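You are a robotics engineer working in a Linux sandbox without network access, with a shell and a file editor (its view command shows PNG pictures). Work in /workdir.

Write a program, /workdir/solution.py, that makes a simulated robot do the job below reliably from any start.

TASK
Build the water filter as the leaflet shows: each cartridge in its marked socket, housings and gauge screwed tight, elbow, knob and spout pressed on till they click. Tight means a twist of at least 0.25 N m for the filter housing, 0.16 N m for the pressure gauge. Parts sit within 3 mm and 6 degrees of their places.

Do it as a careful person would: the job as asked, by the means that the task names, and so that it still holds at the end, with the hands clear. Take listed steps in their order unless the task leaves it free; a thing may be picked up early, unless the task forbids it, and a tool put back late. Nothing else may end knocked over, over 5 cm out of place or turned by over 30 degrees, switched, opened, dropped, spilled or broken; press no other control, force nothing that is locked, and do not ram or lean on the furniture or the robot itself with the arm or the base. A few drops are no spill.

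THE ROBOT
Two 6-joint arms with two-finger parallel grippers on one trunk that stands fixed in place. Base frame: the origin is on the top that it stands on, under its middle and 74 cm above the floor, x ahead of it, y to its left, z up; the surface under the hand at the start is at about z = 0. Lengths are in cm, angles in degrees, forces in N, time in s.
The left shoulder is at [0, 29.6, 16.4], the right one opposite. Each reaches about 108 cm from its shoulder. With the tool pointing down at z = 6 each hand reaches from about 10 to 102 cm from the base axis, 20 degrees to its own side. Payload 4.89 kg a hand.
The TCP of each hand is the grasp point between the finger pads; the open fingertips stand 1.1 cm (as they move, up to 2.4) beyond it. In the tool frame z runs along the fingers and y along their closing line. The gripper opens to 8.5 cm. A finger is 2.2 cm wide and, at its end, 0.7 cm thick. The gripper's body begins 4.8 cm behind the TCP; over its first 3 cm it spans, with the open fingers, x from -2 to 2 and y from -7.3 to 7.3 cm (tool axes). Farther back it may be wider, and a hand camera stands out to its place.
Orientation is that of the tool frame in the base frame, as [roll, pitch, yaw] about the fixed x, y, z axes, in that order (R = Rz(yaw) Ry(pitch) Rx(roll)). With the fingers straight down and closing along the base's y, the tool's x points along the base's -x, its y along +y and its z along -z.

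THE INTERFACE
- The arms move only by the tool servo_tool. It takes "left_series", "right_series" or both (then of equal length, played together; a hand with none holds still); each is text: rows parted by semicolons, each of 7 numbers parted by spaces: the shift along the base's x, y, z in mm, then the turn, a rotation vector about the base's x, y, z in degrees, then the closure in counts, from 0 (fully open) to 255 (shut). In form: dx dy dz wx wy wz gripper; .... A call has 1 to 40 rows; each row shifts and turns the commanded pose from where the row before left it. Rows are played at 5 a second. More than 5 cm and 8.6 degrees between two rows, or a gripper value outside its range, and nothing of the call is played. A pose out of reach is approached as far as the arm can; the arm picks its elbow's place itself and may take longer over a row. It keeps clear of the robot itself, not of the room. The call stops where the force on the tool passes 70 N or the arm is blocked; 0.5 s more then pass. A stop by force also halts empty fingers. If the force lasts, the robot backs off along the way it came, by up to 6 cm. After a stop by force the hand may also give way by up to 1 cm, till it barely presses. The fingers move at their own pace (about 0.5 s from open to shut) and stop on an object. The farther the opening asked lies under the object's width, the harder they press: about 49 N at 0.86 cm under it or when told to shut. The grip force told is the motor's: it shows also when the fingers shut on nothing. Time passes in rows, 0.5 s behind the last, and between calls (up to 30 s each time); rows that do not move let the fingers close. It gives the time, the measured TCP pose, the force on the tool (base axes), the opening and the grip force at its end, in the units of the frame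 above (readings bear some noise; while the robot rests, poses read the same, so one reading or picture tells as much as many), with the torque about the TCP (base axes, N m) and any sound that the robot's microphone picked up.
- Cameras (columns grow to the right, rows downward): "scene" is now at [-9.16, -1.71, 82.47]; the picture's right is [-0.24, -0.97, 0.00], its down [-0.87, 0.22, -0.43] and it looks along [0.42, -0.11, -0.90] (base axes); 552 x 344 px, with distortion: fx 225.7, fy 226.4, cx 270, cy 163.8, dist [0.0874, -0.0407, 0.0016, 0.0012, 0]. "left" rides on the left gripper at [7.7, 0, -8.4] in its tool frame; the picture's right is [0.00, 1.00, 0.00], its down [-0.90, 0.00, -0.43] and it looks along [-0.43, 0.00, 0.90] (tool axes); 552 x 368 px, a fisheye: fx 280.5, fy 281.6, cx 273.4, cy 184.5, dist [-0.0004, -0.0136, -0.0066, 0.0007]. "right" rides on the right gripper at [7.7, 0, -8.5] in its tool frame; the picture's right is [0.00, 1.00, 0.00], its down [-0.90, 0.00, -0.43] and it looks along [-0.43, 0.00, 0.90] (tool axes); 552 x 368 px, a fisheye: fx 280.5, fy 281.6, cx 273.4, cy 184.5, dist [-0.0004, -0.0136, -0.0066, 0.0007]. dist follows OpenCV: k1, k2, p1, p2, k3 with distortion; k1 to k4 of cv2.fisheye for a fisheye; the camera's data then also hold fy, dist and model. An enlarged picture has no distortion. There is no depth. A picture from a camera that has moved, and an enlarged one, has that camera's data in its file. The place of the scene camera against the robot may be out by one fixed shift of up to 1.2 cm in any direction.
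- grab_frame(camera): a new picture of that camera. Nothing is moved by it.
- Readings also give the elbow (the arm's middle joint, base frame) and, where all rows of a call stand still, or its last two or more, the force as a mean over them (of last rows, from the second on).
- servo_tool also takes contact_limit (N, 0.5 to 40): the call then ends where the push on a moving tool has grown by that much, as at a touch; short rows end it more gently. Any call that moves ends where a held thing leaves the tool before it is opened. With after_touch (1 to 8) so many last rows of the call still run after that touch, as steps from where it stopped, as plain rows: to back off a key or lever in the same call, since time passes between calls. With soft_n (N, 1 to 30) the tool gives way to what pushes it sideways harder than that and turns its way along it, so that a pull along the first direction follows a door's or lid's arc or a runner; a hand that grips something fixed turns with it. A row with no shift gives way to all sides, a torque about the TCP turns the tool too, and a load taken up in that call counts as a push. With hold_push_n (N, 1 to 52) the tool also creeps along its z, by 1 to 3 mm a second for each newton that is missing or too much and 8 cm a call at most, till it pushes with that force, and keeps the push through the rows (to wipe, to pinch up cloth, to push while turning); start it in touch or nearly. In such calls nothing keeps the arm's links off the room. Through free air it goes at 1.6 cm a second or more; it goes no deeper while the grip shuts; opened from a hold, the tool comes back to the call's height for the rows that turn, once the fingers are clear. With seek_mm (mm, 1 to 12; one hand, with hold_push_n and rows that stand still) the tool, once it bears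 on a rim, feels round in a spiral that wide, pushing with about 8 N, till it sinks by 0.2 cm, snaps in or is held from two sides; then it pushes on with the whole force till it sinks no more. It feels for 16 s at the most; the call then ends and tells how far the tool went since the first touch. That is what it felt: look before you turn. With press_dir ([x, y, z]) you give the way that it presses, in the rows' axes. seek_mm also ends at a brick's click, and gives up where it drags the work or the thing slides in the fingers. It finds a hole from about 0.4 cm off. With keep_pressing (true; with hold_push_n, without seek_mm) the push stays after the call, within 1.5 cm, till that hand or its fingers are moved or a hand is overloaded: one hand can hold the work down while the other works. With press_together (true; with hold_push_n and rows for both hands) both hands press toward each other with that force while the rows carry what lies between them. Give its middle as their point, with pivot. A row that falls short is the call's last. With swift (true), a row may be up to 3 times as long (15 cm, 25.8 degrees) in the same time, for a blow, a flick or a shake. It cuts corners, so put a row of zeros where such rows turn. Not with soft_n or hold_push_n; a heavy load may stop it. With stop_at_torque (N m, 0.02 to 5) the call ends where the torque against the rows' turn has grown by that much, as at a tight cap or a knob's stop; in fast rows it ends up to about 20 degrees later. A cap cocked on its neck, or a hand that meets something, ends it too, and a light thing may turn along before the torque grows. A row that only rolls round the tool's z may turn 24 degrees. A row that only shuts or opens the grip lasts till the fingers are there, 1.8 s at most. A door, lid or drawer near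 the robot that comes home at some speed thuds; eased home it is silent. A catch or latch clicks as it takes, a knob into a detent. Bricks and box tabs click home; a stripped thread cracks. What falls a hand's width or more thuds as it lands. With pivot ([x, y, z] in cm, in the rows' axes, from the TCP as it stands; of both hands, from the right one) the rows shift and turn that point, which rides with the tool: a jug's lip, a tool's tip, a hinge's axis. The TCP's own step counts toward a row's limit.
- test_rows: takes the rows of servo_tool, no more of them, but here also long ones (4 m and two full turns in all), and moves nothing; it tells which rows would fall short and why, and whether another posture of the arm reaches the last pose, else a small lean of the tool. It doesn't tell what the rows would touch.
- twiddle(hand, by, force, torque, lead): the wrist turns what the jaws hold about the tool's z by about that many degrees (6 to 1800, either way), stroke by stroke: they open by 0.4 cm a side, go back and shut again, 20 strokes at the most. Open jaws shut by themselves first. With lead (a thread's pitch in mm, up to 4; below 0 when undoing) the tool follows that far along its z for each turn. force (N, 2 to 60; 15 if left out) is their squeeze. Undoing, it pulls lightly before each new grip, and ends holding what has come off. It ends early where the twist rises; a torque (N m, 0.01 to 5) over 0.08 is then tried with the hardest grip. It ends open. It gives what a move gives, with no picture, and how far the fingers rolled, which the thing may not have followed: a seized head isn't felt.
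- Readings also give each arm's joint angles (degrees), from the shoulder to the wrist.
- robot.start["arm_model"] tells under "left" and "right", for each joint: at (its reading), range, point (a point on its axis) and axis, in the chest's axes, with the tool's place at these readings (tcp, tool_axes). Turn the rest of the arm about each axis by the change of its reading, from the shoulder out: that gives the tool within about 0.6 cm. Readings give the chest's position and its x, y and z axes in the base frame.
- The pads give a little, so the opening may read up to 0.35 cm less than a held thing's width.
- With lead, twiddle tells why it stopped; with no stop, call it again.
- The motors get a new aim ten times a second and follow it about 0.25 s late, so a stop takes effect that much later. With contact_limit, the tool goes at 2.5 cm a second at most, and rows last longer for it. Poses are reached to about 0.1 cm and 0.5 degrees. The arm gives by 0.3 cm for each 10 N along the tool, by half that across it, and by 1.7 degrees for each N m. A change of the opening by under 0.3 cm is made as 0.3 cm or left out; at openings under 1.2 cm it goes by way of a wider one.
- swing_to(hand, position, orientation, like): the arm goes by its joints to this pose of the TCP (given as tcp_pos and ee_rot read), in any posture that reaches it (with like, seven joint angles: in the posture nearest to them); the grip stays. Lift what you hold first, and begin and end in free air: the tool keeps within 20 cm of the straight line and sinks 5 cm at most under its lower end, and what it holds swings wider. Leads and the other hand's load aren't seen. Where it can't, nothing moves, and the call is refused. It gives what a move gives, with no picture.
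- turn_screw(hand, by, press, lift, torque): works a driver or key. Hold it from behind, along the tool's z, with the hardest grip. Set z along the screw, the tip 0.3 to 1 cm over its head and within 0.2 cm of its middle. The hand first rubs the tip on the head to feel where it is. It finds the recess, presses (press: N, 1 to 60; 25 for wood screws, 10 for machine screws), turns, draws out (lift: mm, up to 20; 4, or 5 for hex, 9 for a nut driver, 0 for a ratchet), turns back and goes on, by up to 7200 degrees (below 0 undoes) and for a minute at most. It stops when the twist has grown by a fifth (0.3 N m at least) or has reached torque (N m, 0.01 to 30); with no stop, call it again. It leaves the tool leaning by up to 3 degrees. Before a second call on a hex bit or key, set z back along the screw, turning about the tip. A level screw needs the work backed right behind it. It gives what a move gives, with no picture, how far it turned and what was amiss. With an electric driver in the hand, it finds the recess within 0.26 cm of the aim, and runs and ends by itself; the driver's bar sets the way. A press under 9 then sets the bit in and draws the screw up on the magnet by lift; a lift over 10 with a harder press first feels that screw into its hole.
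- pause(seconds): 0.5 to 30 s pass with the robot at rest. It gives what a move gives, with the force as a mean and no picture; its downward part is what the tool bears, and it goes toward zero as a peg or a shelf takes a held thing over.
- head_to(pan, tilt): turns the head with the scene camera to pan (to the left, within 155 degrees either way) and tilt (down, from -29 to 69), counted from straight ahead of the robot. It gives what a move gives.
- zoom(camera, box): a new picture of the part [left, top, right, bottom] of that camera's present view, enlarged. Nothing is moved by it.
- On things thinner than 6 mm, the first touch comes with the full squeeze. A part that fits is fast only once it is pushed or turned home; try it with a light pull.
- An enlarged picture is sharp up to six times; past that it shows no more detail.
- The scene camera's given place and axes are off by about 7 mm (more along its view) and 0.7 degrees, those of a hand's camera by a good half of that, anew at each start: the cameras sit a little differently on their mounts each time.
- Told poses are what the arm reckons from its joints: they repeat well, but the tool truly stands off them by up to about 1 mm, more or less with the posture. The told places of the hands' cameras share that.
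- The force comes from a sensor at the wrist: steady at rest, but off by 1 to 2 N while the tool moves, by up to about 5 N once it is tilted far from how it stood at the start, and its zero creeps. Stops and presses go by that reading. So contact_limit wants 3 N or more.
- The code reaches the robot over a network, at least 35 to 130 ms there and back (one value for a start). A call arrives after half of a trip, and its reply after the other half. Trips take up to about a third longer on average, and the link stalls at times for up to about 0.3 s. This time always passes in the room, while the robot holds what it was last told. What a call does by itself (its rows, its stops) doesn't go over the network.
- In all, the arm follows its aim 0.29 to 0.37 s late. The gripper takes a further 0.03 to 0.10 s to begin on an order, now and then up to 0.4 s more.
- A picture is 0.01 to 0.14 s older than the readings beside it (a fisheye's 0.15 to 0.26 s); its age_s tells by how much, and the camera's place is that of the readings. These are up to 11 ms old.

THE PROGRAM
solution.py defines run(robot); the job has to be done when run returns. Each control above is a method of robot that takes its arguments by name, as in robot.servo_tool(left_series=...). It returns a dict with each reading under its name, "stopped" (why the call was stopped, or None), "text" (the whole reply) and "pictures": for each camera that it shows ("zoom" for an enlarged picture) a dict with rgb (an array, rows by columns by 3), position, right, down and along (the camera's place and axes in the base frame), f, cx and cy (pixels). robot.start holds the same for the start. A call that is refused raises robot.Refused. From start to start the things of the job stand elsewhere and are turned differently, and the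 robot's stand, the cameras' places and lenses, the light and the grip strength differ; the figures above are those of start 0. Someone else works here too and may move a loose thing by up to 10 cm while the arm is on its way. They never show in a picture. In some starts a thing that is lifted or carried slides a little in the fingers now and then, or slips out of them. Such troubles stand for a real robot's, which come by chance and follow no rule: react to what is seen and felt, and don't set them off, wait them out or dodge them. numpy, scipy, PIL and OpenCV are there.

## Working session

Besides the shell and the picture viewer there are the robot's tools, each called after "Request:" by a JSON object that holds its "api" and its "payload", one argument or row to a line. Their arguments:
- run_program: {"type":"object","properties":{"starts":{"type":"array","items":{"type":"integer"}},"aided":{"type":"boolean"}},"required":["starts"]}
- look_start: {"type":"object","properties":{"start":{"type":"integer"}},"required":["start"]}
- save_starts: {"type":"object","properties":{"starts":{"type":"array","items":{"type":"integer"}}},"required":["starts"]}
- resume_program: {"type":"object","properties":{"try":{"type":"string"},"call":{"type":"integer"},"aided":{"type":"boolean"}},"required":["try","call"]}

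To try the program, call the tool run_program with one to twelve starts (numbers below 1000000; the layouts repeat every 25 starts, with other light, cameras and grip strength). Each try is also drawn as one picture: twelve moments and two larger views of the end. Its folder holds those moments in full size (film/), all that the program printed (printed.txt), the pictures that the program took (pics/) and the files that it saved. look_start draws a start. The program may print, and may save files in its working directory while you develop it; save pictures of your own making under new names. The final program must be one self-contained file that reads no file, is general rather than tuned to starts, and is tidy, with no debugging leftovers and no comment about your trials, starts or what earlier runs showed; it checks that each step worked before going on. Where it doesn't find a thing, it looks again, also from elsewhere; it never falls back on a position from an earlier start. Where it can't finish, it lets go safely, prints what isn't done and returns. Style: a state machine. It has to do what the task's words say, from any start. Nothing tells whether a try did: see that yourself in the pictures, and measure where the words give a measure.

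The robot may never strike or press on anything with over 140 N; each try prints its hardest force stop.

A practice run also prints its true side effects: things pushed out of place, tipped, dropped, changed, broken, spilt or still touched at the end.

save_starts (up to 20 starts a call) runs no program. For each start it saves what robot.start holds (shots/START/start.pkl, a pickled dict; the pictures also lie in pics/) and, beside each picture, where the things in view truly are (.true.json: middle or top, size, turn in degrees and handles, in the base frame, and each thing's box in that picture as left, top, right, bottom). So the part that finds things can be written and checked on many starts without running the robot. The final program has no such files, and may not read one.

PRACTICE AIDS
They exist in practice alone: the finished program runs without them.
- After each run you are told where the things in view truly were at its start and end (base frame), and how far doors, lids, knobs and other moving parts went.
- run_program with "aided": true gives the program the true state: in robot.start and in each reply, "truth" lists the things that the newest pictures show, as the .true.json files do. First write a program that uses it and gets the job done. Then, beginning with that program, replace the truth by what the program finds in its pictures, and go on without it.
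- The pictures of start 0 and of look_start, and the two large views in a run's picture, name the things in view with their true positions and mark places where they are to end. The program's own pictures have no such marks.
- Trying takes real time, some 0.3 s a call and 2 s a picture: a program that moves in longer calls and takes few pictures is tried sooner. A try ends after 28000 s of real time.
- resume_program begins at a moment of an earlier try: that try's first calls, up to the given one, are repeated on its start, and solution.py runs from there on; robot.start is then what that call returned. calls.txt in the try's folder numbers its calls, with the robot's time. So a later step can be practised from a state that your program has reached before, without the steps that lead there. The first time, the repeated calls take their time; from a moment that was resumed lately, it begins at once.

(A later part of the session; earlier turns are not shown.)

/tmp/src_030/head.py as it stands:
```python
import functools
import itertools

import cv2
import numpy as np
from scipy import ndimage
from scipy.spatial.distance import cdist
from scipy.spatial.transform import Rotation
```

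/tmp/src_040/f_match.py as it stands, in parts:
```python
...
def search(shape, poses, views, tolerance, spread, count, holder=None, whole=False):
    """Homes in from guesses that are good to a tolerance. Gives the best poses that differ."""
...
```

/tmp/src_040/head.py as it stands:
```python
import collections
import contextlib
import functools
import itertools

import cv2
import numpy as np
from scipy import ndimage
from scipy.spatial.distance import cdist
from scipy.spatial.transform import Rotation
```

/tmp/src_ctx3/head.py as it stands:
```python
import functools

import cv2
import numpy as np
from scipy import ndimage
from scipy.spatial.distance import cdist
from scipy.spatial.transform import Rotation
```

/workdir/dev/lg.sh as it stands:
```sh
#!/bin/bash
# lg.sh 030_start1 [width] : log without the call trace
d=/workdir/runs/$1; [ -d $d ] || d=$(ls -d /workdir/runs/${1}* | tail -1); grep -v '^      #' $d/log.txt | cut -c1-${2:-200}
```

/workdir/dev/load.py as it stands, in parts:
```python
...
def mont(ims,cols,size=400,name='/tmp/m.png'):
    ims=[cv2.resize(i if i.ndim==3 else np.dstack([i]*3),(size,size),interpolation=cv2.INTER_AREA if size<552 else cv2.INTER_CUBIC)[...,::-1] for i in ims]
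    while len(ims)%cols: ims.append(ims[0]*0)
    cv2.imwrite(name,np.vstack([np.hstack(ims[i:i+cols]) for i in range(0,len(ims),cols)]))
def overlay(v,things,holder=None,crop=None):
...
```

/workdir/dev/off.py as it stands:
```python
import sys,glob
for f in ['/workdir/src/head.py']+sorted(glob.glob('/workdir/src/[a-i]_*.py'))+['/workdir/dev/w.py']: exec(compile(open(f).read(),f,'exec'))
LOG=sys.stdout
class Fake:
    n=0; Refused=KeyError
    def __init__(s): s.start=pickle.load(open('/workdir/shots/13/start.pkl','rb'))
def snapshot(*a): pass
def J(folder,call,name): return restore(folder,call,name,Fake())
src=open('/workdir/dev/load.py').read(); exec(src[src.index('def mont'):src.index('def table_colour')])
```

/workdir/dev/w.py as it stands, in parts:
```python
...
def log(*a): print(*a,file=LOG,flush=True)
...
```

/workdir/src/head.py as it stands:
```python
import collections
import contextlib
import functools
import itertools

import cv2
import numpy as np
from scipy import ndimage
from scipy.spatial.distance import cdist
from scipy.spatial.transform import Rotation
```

Request:
{"api": "run_program", "payload": {
  "starts": [101,102,103,109,117,122,123,125,131,135],
  "aided": false
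}}

```text
start 101: the program ran to its end; ended at 2004 s after 1039 calls; force stops 0; side effects: none; picture: runs/042_start101/film.png
truly, at the start (base frame, cm): filter base middle [35.6, 16.1, 2.7], turned -10.0 degrees; rubber gasket middle [21.3, 55.4, 1.8], turned -93.0 degrees; sediment cartridge middle [38.2, 30.9, 5.0], turned 165.0 degrees; rubber gasket middle [20.8, 46.9, 1.8], turned -93.0 degrees; carbon cartridge middle [40.6, 46.0, 5.0], turned 14.0 degrees; rubber gasket middle [20.3, 38.5, 1.8], turned -93.0 degrees; mineral cartridge middle [15.1, 24.3, 5.0], turned 125.0 degrees; mesh strainer middle [36.5, -7.2, 1.3], turned 128.0 degrees; filter housing middle [52.5, -17.4, 2.9], turned 53.0 degrees; filter housing middle [8.8, -16.2, 2.9], turned 84.0 degrees; filter housing middle [20.0, -29.5, 2.8], turned -98.0 degrees; inlet elbow middle [50.1, 0.4, 0.9], turned -151.0 degrees; pressure gauge middle [11.6, 8.4, 1.5], turned -2.0 degrees; tap knob middle [35.3, -18.1, 1.4], turned -128.0 degrees; swan-neck spout middle [40.6, -37.1, 0.7], turned 31.0 degrees; water filter leaflet middle [66.2, 19.3, 13.3], turned -98.0 degrees
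truly, at the end (base frame, cm): filter base middle [35.6, 16.1, 2.7], turned -10.0 degrees; rubber gasket middle [44.3, 17.4, 3.2], turned -163.0 degrees; sediment cartridge middle [27.7, 20.2, 8.0], turned 61.0 degrees; rubber gasket middle [36.2, 18.9, 3.2], turned -70.0 degrees; carbon cartridge middle [36.1, 18.8, 8.0], turned 122.0 degrees; rubber gasket middle [27.8, 20.3, 3.2], turned -175.0 degrees; mineral cartridge middle [44.4, 17.4, 8.0], turned -4.0 degrees; mesh strainer middle [24.1, 13.6, 4.3], turned 59.0 degrees; filter housing middle [27.8, 20.3, 8.8], turned 75.0 degrees; filter housing middle [36.1, 18.8, 8.8], turned -105.0 degrees; filter housing middle [44.3, 17.4, 8.8], turned -60.0 degrees; inlet elbow middle [23.4, 13.7, 5.9], turned -10.0 degrees; pressure gauge middle [30.7, 12.5, 5.1], turned -45.0 degrees; tap knob middle [39.0, 11.0, 5.2], turned 168.0 degrees; swan-neck spout middle [47.5, 9.6, 8.8], turned -10.0 degrees; straw pad middle [36.5, -97.9, 7.5], turned 0.0 degrees
  in pick #155
setback: the right hand has no room where it is to go
end #1039 t2004 cpu229 left 0 mem 348

start 102: the program ran to its end; ended at 2347 s after 1241 calls; force stops 0; side effects: none; picture: runs/042_start102/film.png
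truly, at the start (base frame, cm): filter base middle [26.1, 1.3, 2.7], turned 5.0 degrees; rubber gasket middle [23.8, 31.3, 1.8], turned -65.0 degrees; sediment cartridge middle [17.6, 47.0, 5.0], turned 127.0 degrees; rubber gasket middle [27.4, 23.6, 1.8], turned -65.0 degrees; carbon cartridge middle [-0.5, 31.9, 5.0], turned -18.0 degrees; rubber gasket middle [31.0, 15.8, 1.8], turned -65.0 degrees; mineral cartridge middle [46.4, 32.6, 5.0], turned -152.0 degrees; mesh strainer middle [27.3, -44.0, 1.3], turned 137.0 degrees; filter housing middle [38.5, -49.8, 2.9], turned 8.0 degrees; filter housing middle [32.3, -23.1, 2.9], turned 164.0 degrees; filter housing middle [47.0, -31.0, 2.9], turned -88.0 degrees; inlet elbow middle [45.1, -1.8, 0.9], turned -140.0 degrees; pressure gauge middle [14.1, -27.7, 1.5], turned -118.0 degrees; tap knob middle [9.6, -11.7, 1.4], turned -63.0 degrees; swan-neck spout middle [2.1, -27.9, 0.7], turned 12.0 degrees
truly, at the end (base frame, cm): filter base middle [26.1, 1.3, 2.7], turned 5.0 degrees; rubber gasket middle [34.3, 4.9, 3.2], turned 78.0 degrees; sediment cartridge middle [17.4, 3.4, 8.0], turned 55.0 degrees; rubber gasket middle [25.9, 4.2, 3.2], turned 110.0 degrees; carbon cartridge middle [26.0, 4.1, 8.0], turned 146.0 degrees; rubber gasket middle [17.5, 3.3, 3.2], turned 143.0 degrees; mineral cartridge middle [34.3, 4.8, 8.0], turned 139.0 degrees; filter housing middle [34.2, 4.9, 8.8], turned 83.0 degrees; filter housing middle [17.5, 3.3, 8.8], turned 92.0 degrees; filter housing middle [25.9, 4.1, 8.8], turned 15.0 degrees; inlet elbow middle [15.0, -4.1, 5.9], turned 3.0 degrees; pressure gauge middle [22.4, -3.4, 5.1], turned 175.0 degrees; tap knob middle [30.7, -2.7, 5.2], turned -48.0 degrees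; swan-neck spout middle [39.3, -1.9, 8.8], turned 5.0 degrees; straw pad middle [31.5, -112.9, 7.5], turned 0.0 degrees
  in insert #151
setback: the gasket doesn't go into its seat
  in draw_clear #351
setback: neither hand can take the carbon
  in locate #421
setback: the sediment isn't where it was
  in aim #520
setback: the housing met something above its seat
  in insert #550
setback: the housing doesn't go into its seat
  in carry #639
setback: the housing slipped out of the left hand
  in insert #807
setback: the housing doesn't go into its seat
end #1241 t2347 cpu263 left 0 mem 358

start 103: the program ran to its end; ended at 2016 s after 987 calls; force stops 0; side effects: none; picture: runs/042_start103/film.png
truly, at the start (base frame, cm): filter base middle [22.7, -1.9, 2.7], turned 168.0 degrees; rubber gasket middle [22.0, 38.0, 1.8], turned -97.0 degrees; sediment cartridge middle [34.2, 39.2, 5.0], turned 122.0 degrees; rubber gasket middle [20.9, 29.6, 1.8], turned -97.0 degrees; carbon cartridge middle [24.2, 12.1, 5.0], turned 86.0 degrees; rubber gasket middle [19.8, 21.2, 1.8], turned -97.0 degrees; mineral cartridge middle [39.9, 17.3, 5.0], turned 32.0 degrees; mesh strainer middle [25.5, -15.4, 1.3], turned -84.0 degrees; filter housing middle [44.3, -6.6, 2.9], turned -87.0 degrees; filter housing middle [45.6, -27.3, 2.9], turned -10.0 degrees; filter housing middle [31.0, -36.3, 2.9], turned -80.0 degrees; inlet elbow middle [19.4, -30.6, 1.9], turned 140.0 degrees; pressure gauge middle [11.7, -16.7, 1.5], turned -97.0 degrees; tap knob middle [30.3, -21.4, 1.4], turned 63.0 degrees; swan-neck spout middle [39.7, -19.4, 0.7], turned -130.0 degrees; water filter leaflet middle [63.1, -5.5, 13.3], turned -80.0 degrees
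truly, at the end (base frame, cm): filter base middle [22.6, -1.8, 2.7], turned 167.0 degrees; rubber gasket middle [13.7, -2.8, 3.2], turned 101.0 degrees; sediment cartridge middle [30.2, -6.5, 8.0], turned 122.0 degrees; rubber gasket middle [21.9, -4.6, 3.2], turned 53.0 degrees; carbon cartridge middle [22.0, -4.6, 8.0], turned -67.0 degrees; rubber gasket middle [30.2, -6.5, 3.2], turned 101.0 degrees; mineral cartridge middle [13.8, -2.8, 8.0], turned 147.0 degrees; mesh strainer middle [34.1, 0.1, 4.3], turned 131.0 degrees; filter housing middle [30.1, -6.4, 8.8], turned 43.0 degrees; filter housing middle [22.0, -4.6, 8.8], turned -5.0 degrees; filter housing middle [13.8, -2.7, 8.8], turned 72.0 degrees; inlet elbow middle [34.9, -0.1, 5.9], turned 167.0 degrees; pressure gauge middle [27.6, 1.5, 5.1], turned -54.0 degrees; tap knob middle [19.4, 3.4, 5.2], turned 165.0 degrees; swan-neck spout middle [11.0, 5.3, 8.8], turned 166.0 degrees; straw pad middle [31.5, -112.9, 7.5], turned 0.0 degrees
end #987 t2016 cpu193 left 0 mem 338

start 109: the program ran to its end; ended at 2294 s after 1120 calls; force stops 0; side effects: none; picture: runs/042_start109/film.png
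truly, at the start (base frame, cm): filter base middle [28.0, -6.0, 2.7], turned -160.0 degrees; rubber gasket middle [17.9, 32.2, 1.8], turned -71.0 degrees; sediment cartridge middle [33.3, 44.3, 5.0], turned -23.0 degrees; rubber gasket middle [20.6, 24.1, 1.8], turned -71.0 degrees; carbon cartridge middle [34.8, 22.4, 5.0], turned -93.0 degrees; rubber gasket middle [23.3, 16.1, 1.8], turned -71.0 degrees; mineral cartridge middle [33.8, 12.3, 5.0], turned -156.0 degrees; mesh strainer middle [18.1, -49.5, 1.3], turned 85.0 degrees; filter housing middle [39.5, -26.9, 2.9], turned 89.0 degrees; filter housing middle [56.2, -33.2, 2.9], turned 171.0 degrees; filter housing middle [55.8, -47.5, 2.9], turned -92.0 degrees; inlet elbow middle [40.8, -42.7, 0.9], turned -55.0 degrees; pressure gauge middle [32.0, -22.9, 1.5], turned 11.0 degrees; tap knob middle [48.6, -46.4, 1.4], turned -62.0 degrees; swan-neck spout middle [38.2, -37.6, 0.7], turned 91.0 degrees; water filter leaflet middle [64.7, 4.5, 13.3], turned -71.0 degrees
truly, at the end (base frame, cm): filter base middle [28.0, -5.9, 2.7], turned -160.0 degrees; sediment cartridge middle [36.9, -5.7, 8.0], turned 18.0 degrees; carbon cartridge middle [29.0, -8.7, 8.0], turned -103.0 degrees; mineral cartridge middle [21.0, -11.4, 8.0], turned 21.0 degrees; filter housing middle [36.8, -5.7, 8.8], turned 92.0 degrees; filter housing middle [28.9, -8.6, 8.8], turned -175.0 degrees; filter housing middle [21.0, -11.4, 8.8], turned 133.0 degrees; inlet elbow middle [37.4, 2.1, 5.9], turned -162.0 degrees; pressure gauge middle [30.5, -0.4, 5.1], turned 141.0 degrees; tap knob middle [22.5, -3.2, 5.2], turned 140.0 degrees; swan-neck spout middle [14.4, -6.1, 8.8], turned -160.0 degrees
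  in aim #419
setback: the housing met something above its seat
  in aim #432
setback: the housing met something above its seat
  in aim #445
setback: the housing met something above its seat
  in pick #557
setback: the housing isn't where it was
end #1120 t2294 cpu235 left 0 mem 328

start 117: the program ran to its end; ended at 2143 s after 1054 calls; force stops 0; side effects: none; picture: runs/042_start117/film.png
truly, at the start (base frame, cm): filter base middle [35.5, 13.0, 2.7], turned -90.0 degrees; rubber gasket middle [23.4, 55.3, 1.8], turned -104.0 degrees; sediment cartridge middle [50.6, 36.7, 5.0], turned 175.0 degrees; rubber gasket middle [21.2, 47.0, 1.8], turned -104.0 degrees; carbon cartridge middle [35.0, 30.9, 5.0], turned 176.0 degrees; rubber gasket middle [19.1, 38.8, 1.8], turned -104.0 degrees; mineral cartridge middle [48.8, 15.0, 5.0], turned 89.0 degrees; filter housing middle [18.5, 10.7, 2.9], turned -38.0 degrees; filter housing middle [39.2, -15.4, 2.9], turned 87.0 degrees; filter housing middle [52.7, -23.0, 2.9], turned -36.0 degrees; inlet elbow middle [14.0, 3.1, 0.9], turned 42.0 degrees; pressure gauge middle [16.3, -26.3, 1.5], turned -107.0 degrees; tap knob middle [32.2, -22.1, 1.4], turned -15.0 degrees; swan-neck spout middle [43.4, -6.6, 0.7], turned -74.0 degrees; water filter leaflet middle [66.3, 7.6, 13.3], turned -100.0 degrees; fittings board middle [25.0, -17.0, 1.2], turned -90.0 degrees
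truly, at the end (base frame, cm): filter base middle [35.4, 12.9, 2.7], turned -90.0 degrees; rubber gasket middle [38.2, 4.5, 3.2], turned 175.0 degrees; sediment cartridge middle [38.3, 21.3, 8.0], turned -112.0 degrees; rubber gasket middle [38.2, 12.9, 3.2], turned -134.0 degrees; carbon cartridge middle [38.2, 12.9, 8.0], turned 47.0 degrees; mineral cartridge middle [38.3, 4.6, 8.0], turned 3.0 degrees; filter housing middle [38.2, 21.3, 8.8], turned 169.0 degrees; filter housing middle [38.2, 12.9, 8.8], turned 50.0 degrees; filter housing middle [38.2, 4.5, 8.8], turned 42.0 degrees; pressure gauge middle [31.0, 17.1, 5.1], turned 19.0 degrees; tap knob middle [31.0, 8.7, 5.2], turned -92.0 degrees; swan-neck spout middle [31.0, 0.1, 8.8], turned -91.0 degrees; straw pad middle [36.5, -97.9, 7.5], turned 0.0 degrees; straw pad middle [36.5, -102.5, 7.5], turned 0.0 degrees; straw pad middle [36.5, -107.1, 7.5], turned 0.0 degrees; pad stand middle [36.5, -102.5, 1.5], turned -90.0 degrees
  in carry #987
setback: the spout slipped out of the left hand
end #1054 t2143 cpu189 left 0 mem 337

start 122: the program ran to its end; ended at 2319 s after 1121 calls; force stops 0; side effects: none; picture: runs/042_start122/film.png
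truly, at the start (base frame, cm): filter base middle [36.2, -5.7, 2.7], turned -91.0 degrees; rubber gasket middle [24.7, 30.3, 1.8], turned -89.0 degrees; sediment cartridge middle [11.0, 0.8, 5.0], turned 79.0 degrees; rubber gasket middle [24.8, 21.8, 1.8], turned -89.0 degrees; carbon cartridge middle [39.3, 17.9, 5.0], turned 61.0 degrees; rubber gasket middle [24.9, 13.3, 1.8], turned -89.0 degrees; mineral cartridge middle [48.2, 3.4, 5.0], turned -73.0 degrees; mesh strainer middle [14.3, -19.9, 1.3], turned -102.0 degrees; filter housing middle [21.2, -6.5, 2.9], turned 15.0 degrees; filter housing middle [52.6, -37.6, 2.9], turned 144.0 degrees; filter housing middle [39.3, -42.4, 2.9], turned 64.0 degrees; inlet elbow middle [16.8, -49.8, 0.9], turned 133.0 degrees; pressure gauge middle [32.8, -26.3, 1.5], turned 135.0 degrees; tap knob middle [49.7, -18.8, 1.4], turned -81.0 degrees; swan-neck spout middle [25.5, -61.3, 0.7], turned -110.0 degrees; water filter leaflet middle [65.4, -0.1, 13.3], turned -84.0 degrees
truly, at the end (base frame, cm): filter base middle [36.2, -5.6, 2.7], turned -91.0 degrees; rubber gasket middle [38.9, -14.0, 3.2], turned 50.0 degrees; sediment cartridge middle [39.2, 2.7, 8.0], turned -34.0 degrees; rubber gasket middle [39.1, -5.7, 3.2], turned -60.0 degrees; carbon cartridge middle [39.1, -5.6, 8.0], turned -77.0 degrees; rubber gasket middle [39.1, 2.8, 3.2], turned -96.0 degrees; mineral cartridge middle [38.9, -14.1, 8.0], turned 48.0 degrees; mesh strainer middle [32.0, 5.3, 4.3], turned 95.0 degrees; filter housing middle [39.1, 2.8, 8.8], turned 159.0 degrees; filter housing middle [39.0, -5.6, 8.8], turned 38.0 degrees; filter housing middle [38.9, -14.0, 8.8], turned 161.0 degrees; inlet elbow middle [32.0,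 6.1, 5.9], turned -91.0 degrees; pressure gauge middle [31.9, -1.3, 5.1], turned -146.0 degrees; tap knob middle [31.7, -9.7, 5.2], turned 169.0 degrees; swan-neck spout middle [31.6, -18.3, 8.8], turned -91.0 degrees
  in pick #700
setback: the right hand has no proper hold on the elbow
  in pick #740
setback: the right hand has no proper hold on the elbow
  in locate #768
setback: the elbow isn't where it was
end #1121 t2319 cpu208 left 0 mem 348

start 123: the program ran to its end; ended at 1954 s after 1007 calls; force stops 0; side effects: none; picture: runs/042_start123/film.png
truly, at the start (base frame, cm): filter base middle [23.7, 1.1, 2.7], turned 169.0 degrees; rubber gasket middle [34.2, 33.7, 1.8], turned -106.0 degrees; sediment cartridge middle [50.3, 12.4, 5.0], turned -173.0 degrees; rubber gasket middle [31.9, 25.5, 1.8], turned -106.0 degrees; carbon cartridge middle [28.8, 42.2, 5.0], turned 90.0 degrees; rubber gasket middle [29.5, 17.3, 1.8], turned -106.0 degrees; mineral cartridge middle [50.9, 34.5, 5.0], turned -86.0 degrees; mesh strainer middle [14.8, -15.5, 1.3], turned 153.0 degrees; filter housing middle [49.7, -25.7, 2.9], turned -106.0 degrees; filter housing middle [33.6, -25.8, 2.9], turned -91.0 degrees; filter housing middle [41.2, -44.4, 2.9], turned -145.0 degrees; inlet elbow middle [16.9, -31.1, 0.9], turned 178.0 degrees; pressure gauge middle [44.8, -14.2, 1.5], turned -47.0 degrees; tap knob middle [25.1, -12.4, 1.4], turned 117.0 degrees; swan-neck spout middle [27.2, -54.9, 0.7], turned -38.0 degrees; water filter leaflet middle [67.7, -2.6, 13.3], turned -90.0 degrees
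truly, at the end (base frame, cm): filter base middle [23.6, 1.1, 2.7], turned 168.0 degrees; rubber gasket middle [14.8, 0.0, 3.2], turned 138.0 degrees; sediment cartridge middle [31.3, -3.5, 8.0], turned 146.0 degrees; rubber gasket middle [23.0, -1.6, 3.2], turned 74.0 degrees; carbon cartridge middle [23.0, -1.7, 8.0], turned -148.0 degrees; rubber gasket middle [31.3, -3.5, 3.2], turned -132.0 degrees; mineral cartridge middle [14.8, 0.0, 8.0], turned -167.0 degrees; filter housing middle [23.0, -1.7, 8.8], turned 72.0 degrees; filter housing middle [31.2, -3.4, 8.8], turned 161.0 degrees; filter housing middle [14.8, 0.1, 8.8], turned 119.0 degrees; inlet elbow middle [35.8, 3.0, 5.9], turned 169.0 degrees; pressure gauge middle [28.6, 4.5, 5.1], turned 26.0 degrees; tap knob middle [20.4, 6.2, 5.2], turned 37.0 degrees; swan-neck spout middle [11.9, 8.0, 8.8], turned 168.0 degrees; straw pad middle [36.5, -112.9, 7.5], turned 0.0 degrees
end #1007 t1954 cpu194 left 0 mem 350

start 125: the program ran to its end; ended at 1999 s after 979 calls; force stops 0; side effects: none; picture: runs/042_start125/film.png
truly, at the start (base frame, cm): filter base middle [41.3, -20.4, 2.7], turned 81.0 degrees; rubber gasket middle [28.7, 26.6, 1.8], turned -91.0 degrees; sediment cartridge middle [26.2, -17.9, 5.0], turned -105.0 degrees; rubber gasket middle [28.5, 18.1, 1.8], turned -91.0 degrees; carbon cartridge middle [47.5, 1.4, 5.0], turned 156.0 degrees; rubber gasket middle [28.4, 9.6, 1.8], turned -91.0 degrees; mineral cartridge middle [13.1, 11.3, 5.0], turned -91.0 degrees; mesh strainer middle [30.1, -8.5, 1.3], turned -175.0 degrees; filter housing middle [41.2, -69.4, 2.9], turned -111.0 degrees; filter housing middle [36.5, -46.1, 2.9], turned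 141.0 degrees; filter housing middle [37.4, -58.4, 5.4], turned -84.0 degrees; inlet elbow middle [24.9, -30.1, 0.9], turned -172.0 degrees; pressure gauge middle [45.5, -39.4, 1.5], turned 65.0 degrees; tap knob middle [50.9, -57.6, 1.4], turned 79.0 degrees; swan-neck spout middle [50.4, -48.7, 0.7], turned -18.0 degrees; fittings board middle [25.0, -47.0, 1.2], turned -90.0 degrees
truly, at the end (base frame, cm): filter base middle [41.3, -20.4, 2.7], turned 81.0 degrees; rubber gasket middle [39.7, -11.6, 3.2], turned 104.0 degrees; sediment cartridge middle [37.2, -28.2, 8.0], turned 157.0 degrees; rubber gasket middle [38.5, -19.9, 3.2], turned -22.0 degrees; carbon cartridge middle [38.5, -20.0, 8.0], turned 128.0 degrees; rubber gasket middle [37.2, -28.3, 3.2], turned -130.0 degrees; mineral cartridge middle [39.8, -11.5, 8.0], turned -99.0 degrees; mesh strainer middle [43.9, -31.8, 4.3], turned 108.0 degrees; filter housing middle [39.8, -11.6, 8.8], turned -15.0 degrees; filter housing middle [37.2, -28.2, 8.8], turned 31.0 degrees; filter housing middle [38.5, -19.9, 8.8], turned 92.0 degrees; inlet elbow middle [43.8, -32.5, 5.9], turned 79.0 degrees; pressure gauge middle [44.9, -25.2, 5.1], turned 120.0 degrees; tap knob middle [46.3, -16.9, 5.2], turned 54.0 degrees; swan-neck spout middle [47.6, -8.4, 8.8], turned 81.0 degrees; brass lid middle [45.0, 102.5, 1.3], turned -90.0 degrees
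end #979 t1999 cpu187 left 0 mem 329

start 131: the program ran to its end; ended at 2070 s after 1062 calls; force stops 0; side effects: none; picture: runs/042_start131/film.png
truly, at the start (base frame, cm): filter base middle [34.8, 3.1, 2.7], turned -134.0 degrees; rubber gasket middle [25.3, 41.6, 1.8], turned -95.0 degrees; sediment cartridge middle [36.4, 47.6, 5.0], turned 115.0 degrees; rubber gasket middle [24.6, 33.1, 1.8], turned -95.0 degrees; carbon cartridge middle [38.2, 36.3, 5.0], turned 140.0 degrees; rubber gasket middle [23.8, 24.6, 1.8], turned -95.0 degrees; mineral cartridge middle [57.3, 44.7, 5.0], turned 115.0 degrees; mesh strainer middle [14.7, -17.1, 1.3], turned -85.0 degrees; filter housing middle [46.4, -21.3, 2.9], turned -91.0 degrees; filter housing middle [36.2, -47.2, 2.9], turned -161.0 degrees; filter housing middle [44.5, -31.9, 2.9], turned 178.0 degrees; inlet elbow middle [17.5, -32.8, 0.9], turned 140.0 degrees; pressure gauge middle [15.6, -1.8, 1.5], turned -128.0 degrees; tap knob middle [19.8, -44.3, 1.4], turned 120.0 degrees; swan-neck spout middle [31.0, -25.9, 1.2], turned -51.0 degrees; water filter leaflet middle [62.9, 6.7, 13.3], turned -87.0 degrees
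truly, at the end (base frame, cm): filter base middle [34.8, 3.0, 2.7], turned -134.0 degrees; rubber gasket middle [31.0, -4.9, 3.2], turned 107.0 degrees; sediment cartridge middle [42.7, 7.0, 8.0], turned -4.0 degrees; rubber gasket middle [36.7, 1.1, 3.2], turned 91.0 degrees; carbon cartridge middle [36.8, 1.0, 8.0], turned -151.0 degrees; rubber gasket middle [42.7, 7.0, 3.3], turned -104.0 degrees; mineral cartridge middle [30.9, -4.8, 8.0], turned -15.0 degrees; filter housing middle [42.7, 7.1, 8.8], turned 148.0 degrees; filter housing middle [30.9, -4.9, 8.8], turned 148.0 degrees; filter housing middle [36.8, 1.1, 8.8], turned -1.0 degrees; inlet elbow middle [39.8, 14.4, 5.9], turned -135.0 degrees; pressure gauge middle [34.6, 9.1, 5.1], turned -23.0 degrees; tap knob middle [28.7, 3.1, 5.2], turned -150.0 degrees; swan-neck spout middle [22.6, -3.1, 8.8], turned -135.0 degrees; straw pad middle [36.5, -107.9, 7.5], turned 0.0 degrees
  in aim #608
setback: the housing won't stay over its seat
end #1062 t2070 cpu195 left 0 mem 339

start 135: the program ran to its end; ended at 2080 s after 1032 calls; force stops 0; side effects: none; picture: runs/042_start135/film.png
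truly, at the start (base frame, cm): filter base middle [31.0, -6.7, 2.7], turned -89.0 degrees; rubber gasket middle [34.9, 31.2, 1.8], turned -123.0 degrees; sediment cartridge middle [17.4, -3.6, 5.0], turned 103.0 degrees; rubber gasket middle [30.2, 24.1, 1.8], turned -123.0 degrees; carbon cartridge middle [51.6, 24.2, 5.0], turned -174.0 degrees; rubber gasket middle [25.6, 16.9, 1.8], turned -123.0 degrees; mineral cartridge middle [44.8, 5.9, 5.0], turned -105.0 degrees; mesh strainer middle [45.3, -10.8, 1.3], turned -85.0 degrees; filter housing middle [44.2, -40.4, 2.9], turned 3.0 degrees; filter housing middle [38.8, -29.0, 2.9], turned -76.0 degrees; filter housing middle [17.8, -20.6, 2.9], turned 152.0 degrees; inlet elbow middle [19.8, -44.3, 0.9], turned -97.0 degrees; pressure gauge middle [23.5, -59.3, 1.5], turned 64.0 degrees; tap knob middle [32.1, -49.3, 1.4], turned 27.0 degrees; swan-neck spout middle [7.2, -14.9, 0.7], turned -145.0 degrees; water filter leaflet middle [64.4, -14.5, 13.3], turned -89.0 degrees
truly, at the end (base frame, cm): filter base middle [30.8, -6.8, 2.7], turned -88.0 degrees; rubber gasket middle [34.0, -15.1, 3.2], turned 71.0 degrees; sediment cartridge middle [33.3, 1.7, 8.0], turned 54.0 degrees; rubber gasket middle [33.7, -6.6, 3.2], turned 31.0 degrees; carbon cartridge middle [33.7, -6.8, 8.0], turned -48.0 degrees; rubber gasket middle [33.4, 1.7, 3.2], turned -141.0 degrees; mineral cartridge middle [34.0, -15.1, 8.0], turned 145.0 degrees; mesh strainer middle [26.1, 3.8, 4.3], turned 161.0 degrees; filter housing middle [33.9, -15.1, 8.8], turned 26.0 degrees; filter housing middle [33.6, -6.7, 8.8], turned -4.0 degrees; filter housing middle [33.3, 1.7, 8.8], turned 6.0 degrees; inlet elbow middle [26.0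, 4.6, 5.9], turned -88.0 degrees; pressure gauge middle [26.3, -2.8, 5.1], turned -87.0 degrees; tap knob middle [26.6, -11.2, 5.2], turned -44.0 degrees; swan-neck spout middle [26.9, -19.8, 8.8], turned -88.0 degrees
  in pick #565
setback: the housing isn't where it was
end #1032 t2080 cpu200 left 0 mem 331
```

```bash
cd /workdir; export OMP_NUM_THREADS=1 OPENBLAS_NUM_THREADS=1; ls runs/042_start109 | grep -v -E 'state_|view_'; ls runs/042_start109/film; for s in 101 102 103 109 117 122 123 125 131 135; do echo "$s tight $(grep -c 'tighten.*True' runs/042_start$s/log.txt) clicks $(grep -c -E 'heard:.*(snap|click)' runs/042_start$s/log.txt) cracks $(grep -c -i crack runs/042_start$s/log.txt) high $(grep -A2 -E '^INSPECT' runs/042_start$s/log.txt >/dev/null; dev/lg.sh 042_start$s | grep -B1 TICK_OFF | grep -o -E 'high [-0-9.]+' | cut -c6- | tr '\n' ' ')"; done; python3 - <<'E'
from PIL import Image
import glob
ims=[]
for s in (109,117):
    im=Image.open(f'/workdir/runs/042_start{s}/film.png'); print(im.size); ims.append(im)
w,h=ims[0].size
o=Image.new('RGB',(w,2*(h-int(h*0.58))))
for k,im in enumerate(ims): o.paste(im.crop((0,int(h*0.58),w,h)),(0,k*(h-int(h*0.58))))
o.save('/tmp/m.png')
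E
```

```text
calls.txt
film
film.png
log.txt
pics
printed.txt
solution.py
00_0s.png
01_47s.png
02_108s.png
03_222s.png
04_391s.png
05_604s.png
06_878s.png
07_1082s.png
08_1212s.png
09_1578s.png
10_1945s.png
11_2294s.png
101 tight 4 clicks 3 cracks 0 high 0.02 0.08 -0.01 0.04 0.03 0.03 -0.02 -0.09 0.07 0.01 -0.17 
102 tight 4 clicks 3 cracks 0 high 0.00 -0.05 -0.07 -0.00 -0.03 -0.05 -0.09 -0.16 -0.05 -0.07 -0.33 
103 tight 4 clicks 3 cracks 0 high -0.00 0.04 0.03 0.03 0.07 0.05 -0.03 -0.06 0.04 0.06 -0.20 
109 tight 4 clicks 3 cracks 0 high 0.11 0.10 0.11 0.07 0.06 0.06 -0.08 -0.15 -0.03 -0.04 -0.21 
117 tight 4 clicks 3 cracks 0 high 0.00 -0.01 -0.07 -0.03 0.07 0.06 -0.11 -0.15 -0.04 -0.04 -0.29 
122 tight 4 clicks 3 cracks 0 high -0.05 -0.03 -0.03 0.01 -0.01 -0.01 -0.07 -0.11 0.00 -0.00 -0.25 
123 tight 4 clicks 3 cracks 0 high 0.00 0.03 0.03 0.08 0.06 0.06 -0.03 -0.06 0.08 0.07 -0.21 
125 tight 4 clicks 3 cracks 0 high 0.06 0.08 0.09 0.09 0.00 0.09 0.04 -0.12 -0.03 0.01 -0.17 
131 tight 4 clicks 3 cracks 0 high -0.04 -0.03 -0.01 0.02 0.01 -0.01 -0.07 -0.11 0.02 -0.01 -0.27 
135 tight 4 clicks 3 cracks 0 high -0.02 -0.00 0.02 0.04 0.03 0.03 -0.03 -0.08 0.03 0.02 -0.25 
(1280, 1000)
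(1280, 1000)
```

View /tmp/m.png

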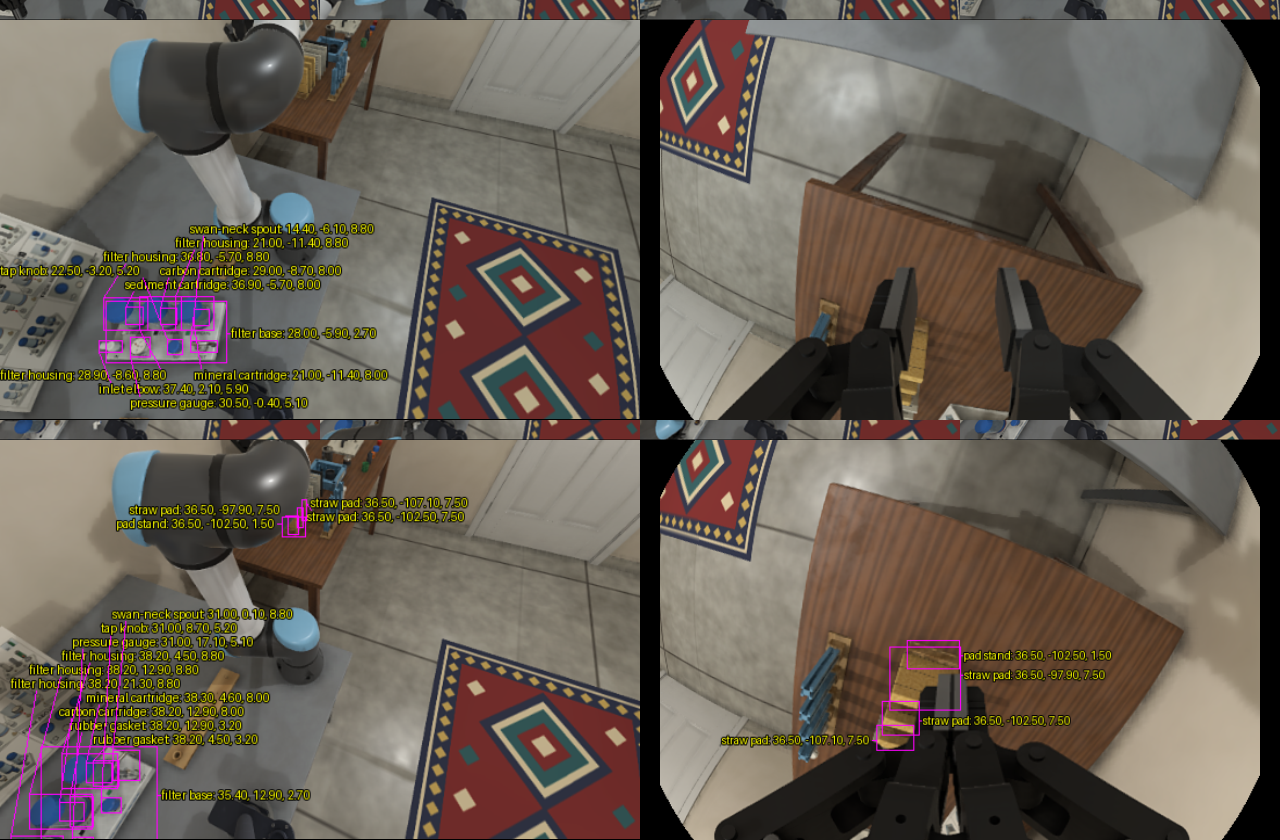

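```bash
cd /workdir; F='find |^NEXT|^LOCATE'; dev/lg.sh 042_start109 150 | awk '/^CARRY #41/{p=1} /^SCREW/{if(p)exit} p' | grep -vE "$F"; grep -E '^ +#(419|432|445) ' runs/042_start109/log.txt | cut -c1-170; echo; dev/lg.sh 042_start102 150 | awk '/^AIM #51/{p=1} /^SCREW/{if(p)exit} p' | grep -vE "$F"; grep -E '^ +#(520|54[6-9]|550|80[3-7]) ' runs/042_start102/log.txt | cut -c1-230
```

```text
CARRY #410 t871 cpu137 housing
AIM #413 t891 cpu138 housing
    anchor #415 0.64 moved [0.07 0.12 0.  ] [-0. -0.  0.] nudges ['[-0.02 -0.01 -0.03]', '[ 0.03 -0.02  0.01]'] 
    weigh_up #417 0.58 views 2 in-hand change [ 0.04 -0.09 -0.05] [ 0.6 -0.5 -0. ] foot [36.6  -5.96 15.49] 
  !! Setback('the housing met something above its seat') [('aim', 2222)]
RECOVER #419 t896 cpu140 housing
CARRY #423 t903 cpu141 housing
AIM #426 t918 cpu142 housing
    anchor #428 0.63 moved [-0.2  -0.09 -0.  ] [-0.  -0.   0.2] nudges ['[ 0.05  0.03 -0.01]', '[-0.07 -0.05  0.  ]'] 
    weigh_up #430 0.62 views 2 in-hand change [ 0.03  0.07 -0.1 ] [ 0.1 -1.6 -0. ] foot [36.92 -5.69 15.62] 
  !! Setback('the housing met something above its seat') [('aim', 2222)]
RECOVER #432 t922 cpu143 housing
CARRY #436 t931 cpu145 housing
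AIM #439 t948 cpu146 housing
    anchor #441 0.63 moved [-0.16 -0.18 -0.  ] [-0.  0. -0.] nudges ['[ 0.05  0.03 -0.  ]', '[ 0.04 -0.    0.03]'] 
    weigh_up #443 0.58 views 2 in-hand change [-0.07  0.03 -0.02] [ 0.1 -0.8 -0. ] foot [37.08 -5.56 15.52] 
  !! Setback('the housing met something above its seat') [('aim', 2222)]
RECOVER #445 t953 cpu148 housing
SET_ASIDE #449 t962 cpu149 housing
    follow #456 housing 0.58 views 1 at [35.92 24.    5.35] moved [-0.06  0.02 10.7 ] [168.8  61.8   0.4] 
PICK #456 t978 cpu150 housing
    pick #456 right foot lean 0 on True
    follow #461 housing 0.50 views 1 at [35.99 23.96  5.35] moved [ 0.09 -0.07  0.  ] [0.3 0.3 0. ] 
    follow #461 housing 0.58 views 2 at [35.96 24.01  5.32] moved [-0.05  0.06 -0.03] [-0.1 -0.2 -0. ] 
PASS_OVER #467 t1004 cpu152 housing
    meeting #467 lean 0 at [44.   34.65 23.  ]
    weigh_up #472 0.57 views 2 in-hand change [ 0.04 -0.02 -0.02] [-0.2 -1.   0. ] foot [44.02 34.64 22.96] 
    weigh_up #475 0.61 views 2 in-hand change [ 0.05 -0.03 -0.05] [-0.1 -0.3  0. ] foot [44.07 34.59 22.97] 
CARRY #482 t1032 cpu155 housing
AIM #486 t1058 cpu158 housing
    anchor #488 0.67 moved [-0.17 -0.1   0.  ] [-0. -0. -0.] nudges ['[ 0.01  0.02 -0.02]', '[ 0.02 -0.04  0.01]'] 
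    weigh_up #490 0.78 views 2 in-hand change [-0.14 -0.02  0.05] [ 0.3 -0.7 -0. ] foot [37.03 -5.75 15.44] 
    anchor #494 0.68 moved [-0.   -0.03  0.  ] [-0. -0. -0.] nudges ['[ 0.01  0.01 -0.01]', '[-0.01 -0.06  0.03]'] 
    weigh_up #496 0.75 views 2 in-hand change [ 0.1   0.09 -0.01] [-0.4  0.6 -0. ] foot [36.76 -5.62  5.43] 
INSERT #497 t1069 cpu161 housing
    push #499 9 N foot 4.30 (entered 4.42 home 3.47) click False
      #419 l n20 contac=5.0 [36.9, -5.94, 24.2] [179.5, -0.6, 139.8] F [0.2, 0.6, 1.9] T [-0.06, 0.07, -0.02] g 5.85 47.1 ['stopped in row 5 (left hand): touch the tool g
      #432 l n21 contac=5.0 [37.27, -5.83, 24.21] [179.3, -1.9, -175.4] F [-0.4, 0.4, 1.6] T [-0.05, -0.01, 0.01] g 5.85 46.6 ['stopped in row 6 (left hand): touch the to
      #445 l n20 contac=5.0 [37.28, -6.09, 24.22] [179.2, -2.9, 155.0] F [-0.5, 0.1, 1.4] T [0.01, -0.03, 0.01] g 5.85 46.2 ['stopped in row 5 (left hand): touch the tool

AIM #514 t1002 cpu177 housing
    anchor #516 0.64 moved [-0.03  0.   -0.  ] [ 0.  -0.   1.2] nudges ['[-0.04  0.   -0.03]', '[0.03 0.01 0.03]'] 
    weigh_up #518 0.67 views 2 in-hand change [-0.48  0.27 -0.16] [-1.9 -2.2  0. ] foot [17.29  3.64 15.64] 
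  !! Setback('the housing met something above its seat') [('aim', 2222)]
RECOVER #520 t1006 cpu179 housing
CARRY #524 t1018 cpu181 housing
AIM #527 t1033 cpu182 housing
    anchor #529 0.44 moved [-0.13  0.37  0.  ] [-0.  -0.   1.3] nudges ['[-0.07  0.02 -0.03]', '[ 0.01 -0.04 -0.02]'] 
    weigh_up #531 0.77 views 2 in-hand change [ 0.14 -0.02 -0.04] [ 0.4 -0.1  0. ] foot [17.47  3.3  15.56] 
    anchor #538 0.72 moved [ 0.14 -0.23  0.  ] [-0.   0.  -0.7] nudges ['[-0.03 -0.   -0.04]', '[ 0.05  0.01 -0.05]'] 
    weigh_up #540 0.73 views 2 in-hand change [ 0.16 -0.06 -0.  ] [0.7 0.9 0. ] foot [17.31  3.43  5.57] 
    anchor #543 0.68 moved [-0.02 -0.08  0.  ] [-0.   0.  -0.5] nudges ['[-0.02 -0.03 -0.06]', '[ 0.04 -0.01 -0.05]'] 
    weigh_up #545 0.73 views 2 in-hand change [-0.   -0.01  0.01] [ 0.1  0.1 -0. ] foot [17.59  3.38  5.53] 
INSERT #546 t1049 cpu186 housing
    push #548 9 N foot 4.45 (entered 4.42 home 3.47) click False
    push #549 9 N foot 4.45 (entered 4.42 home 3.47) click False
    push #550 9 N foot 4.45 (entered 4.42 home 3.47) click False
  !! Setback("the housing doesn't go into its seat") [('insert', 2249)]
RECOVER #550 t1058 cpu186 housing
INSPECT #558 t1074 cpu187 housing
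    lift_off #564 high 0.76
      #520 r n21 contac=5.0 [17.4, 3.09, 23.45] [-177.5, -3.0, -85.0] F [-0.2, 0.3, 1.1] T [-0.08, -0.07, 0.0] g 5.76 57.9 ['stopped in row 7 (right hand): touch the tool got']
      #546 r n2 [17.68, 3.4, 15.24] [-179.1, -1.3, -160.0] F [0.2, 0.2, -0.2] T [-0.04, 0.05, -0.01] g 5.76 58.1 
      #547 r n16 contac=3.5 [17.61, 3.38, 14.6] [-179.2, -1.4, -160.0] F [0.1, 0.7, -2.5] T [0.05, 0.02, 0.02] g 5.76 58.2 ['stopped in row 7 (right hand): touch the tool got']
      #548 r n6 hold_p=9 [17.61, 3.38, 14.6] [-179.2, -1.3, -160.0] F [-1.3, -2.2, 8.1] T [-0.04, 0.07, 0.01] g 5.76 57.5 
      #549 r n6 hold_p=9 [17.61, 3.38, 14.6] [-179.2, -1.3, -160.0] F [-1.3, -2.1, 7.8] T [-0.05, 0.06, -0.01] g 5.76 58.1 
      #550 r n6 hold_p=9 seek_m=5 [17.59, 3.37, 14.6] [-179.3, -0.8, -160.0] F [0.2, 0.9, 0.5] T [-0.07, -0.04, -0.01] g 5.76 58.5 ['the right tool went since the first touch: [-0.01, -0.01, 0.0]', 'stopped in row 6 (right hand): 
      #803 l n2 [34.4, 4.87, 15.29] [178.1, -1.7, -129.9] F [0.1, 0.3, -1.5] T [-0.04, 0.01, 0.0] g 5.76 58.5 
      #804 l n15 contac=3.5 [34.38, 4.91, 14.69] [178.3, -1.7, -129.9] F [-1.0, 2.3, -2.7] T [-0.15, -0.2, 0.01] g 5.76 58.1 ['stopped in row 7 (left hand): touch the tool got']
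      #805 l n6 hold_p=9 [34.38, 4.91, 14.69] [178.3, -1.7, -129.9] F [-3.3, 2.9, 9.2] T [-0.05, -0.08, 0.01] g 5.76 59.0 
      #806 l n6 hold_p=9 [34.38, 4.91, 14.69] [178.3, -1.7, -129.9] F [-3.5, 2.9, 9.2] T [-0.04, -0.08, 0.0] g 5.76 59.0 
      #807 l n6 hold_p=9 seek_m=5 [34.37, 4.91, 14.69] [178.4, -1.7, -129.9] F [0.5, -1.3, -1.7] T [0.03, -0.03, 0.01] g 5.76 58.8 ['the left tool went since the first touch: [-0.01, 0.01, 0.0]', 'stopped in row 6 (left hand): it 
```

```bash
cd /workdir; export OMP_NUM_THREADS=1 OPENBLAS_NUM_THREADS=1; dev/lg.sh 042_start109 150 | grep -E 'find housing' | head -8 | tail -4;  dev/lg.sh 042_start109 150 | awk '/^NEXT_STEP.*housing/{p=1} /^CARRY #41/{if(p)exit} p'; cat > /tmp/a.py <<'E'
exec(open('/workdir/dev/off.py').read())
import re
L=open('/workdir/runs/042_start109/log.txt').read()
n=int(re.search(r'^PICK #(\d+) .* housing',L,re.M)[1]); m=int(re.search(r'^PASS_OVER #(\d+) .* housing',L,re.M)[1])
j=J('042_start109',n,'pick'); k=J('042_start109',m,'pass_over'); c=J('042_start109',410,'carry')
ims=[overlay(v,[j.part]) for v in j.recent+k.recent]+[overlay(v,[]) for v in c.recent[:2]]
mont(ims,4)
E
python3 /tmp/a.py
```

```text
    find housing ['0.70 [ 39.5 -26.9   3.1]', '0.70 [ 56.2 -33.2   3.1]', '0.66 [ 55.8 -47.6   3. ]', '0.59 [ 39.5 -27.9   3.2]', '0.58 [ 57.2 -33.4  
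    find housing ['0.12 [15.6 66.5  2.7]', '0.12 [10.2 30.3  2.6]', '0.12 [23.6 60.8  5. ]', '0.11 [23.5 32.6  2.8]'] 1s
    find housing ['0.11 [-6.8 53.9  2.9]', '0.10 [-6.  61.2  1.6]', '0.10 [-3.3 60.2  3.2]', '0.07 [-6.9 24.7  2.6]'] 0s
    find housing ['0.10 [ 19.8 -54.4   3.1]', '0.09 [ 14.4 -53.4   2.6]', '0.09 [ 17.9 -52.9   2.3]', '0.09 [ 19.2 -37.6   3.8]'] 1s
NEXT_STEP #382 t807 cpu130 housing
LOCATE #382 t807 cpu130 housing
    follow #385 housing 0.64 views 1 at [ 39.51 -27.07   2.21] moved [ 0.05 10.51 -0.68] [-176.2    0.4   -7.7] 
PICK #385 t818 cpu131 housing
    pick #385 right side lean 0 on True
    follow #389 housing 0.44 views 1 at [ 39.46 -27.84   2.91] moved [ 0.03 -0.76  0.42] [-3.   0.  -0.8] 
    follow #389 housing 0.52 views 2 at [ 39.42 -27.84   2.91] moved [ 0.   -0.01 -0.01] [-0.1 -0.  -0.4] 
PASS_OVER #395 t842 cpu134 housing
    meeting #395 lean 0 at [36.   20.22 14.22]
    weigh_up #400 0.57 views 2 in-hand change [ 0.05  0.06 -0.1 ] [ 0.  -0.   0.5] foot [35.99 20.09 14.19] 
    weigh_up #403 0.58 views 2 in-hand change [ 0.09 -0.02 -0.02] [ 0. -0.  0.] foot [36.01 20.02 14.14] 
```

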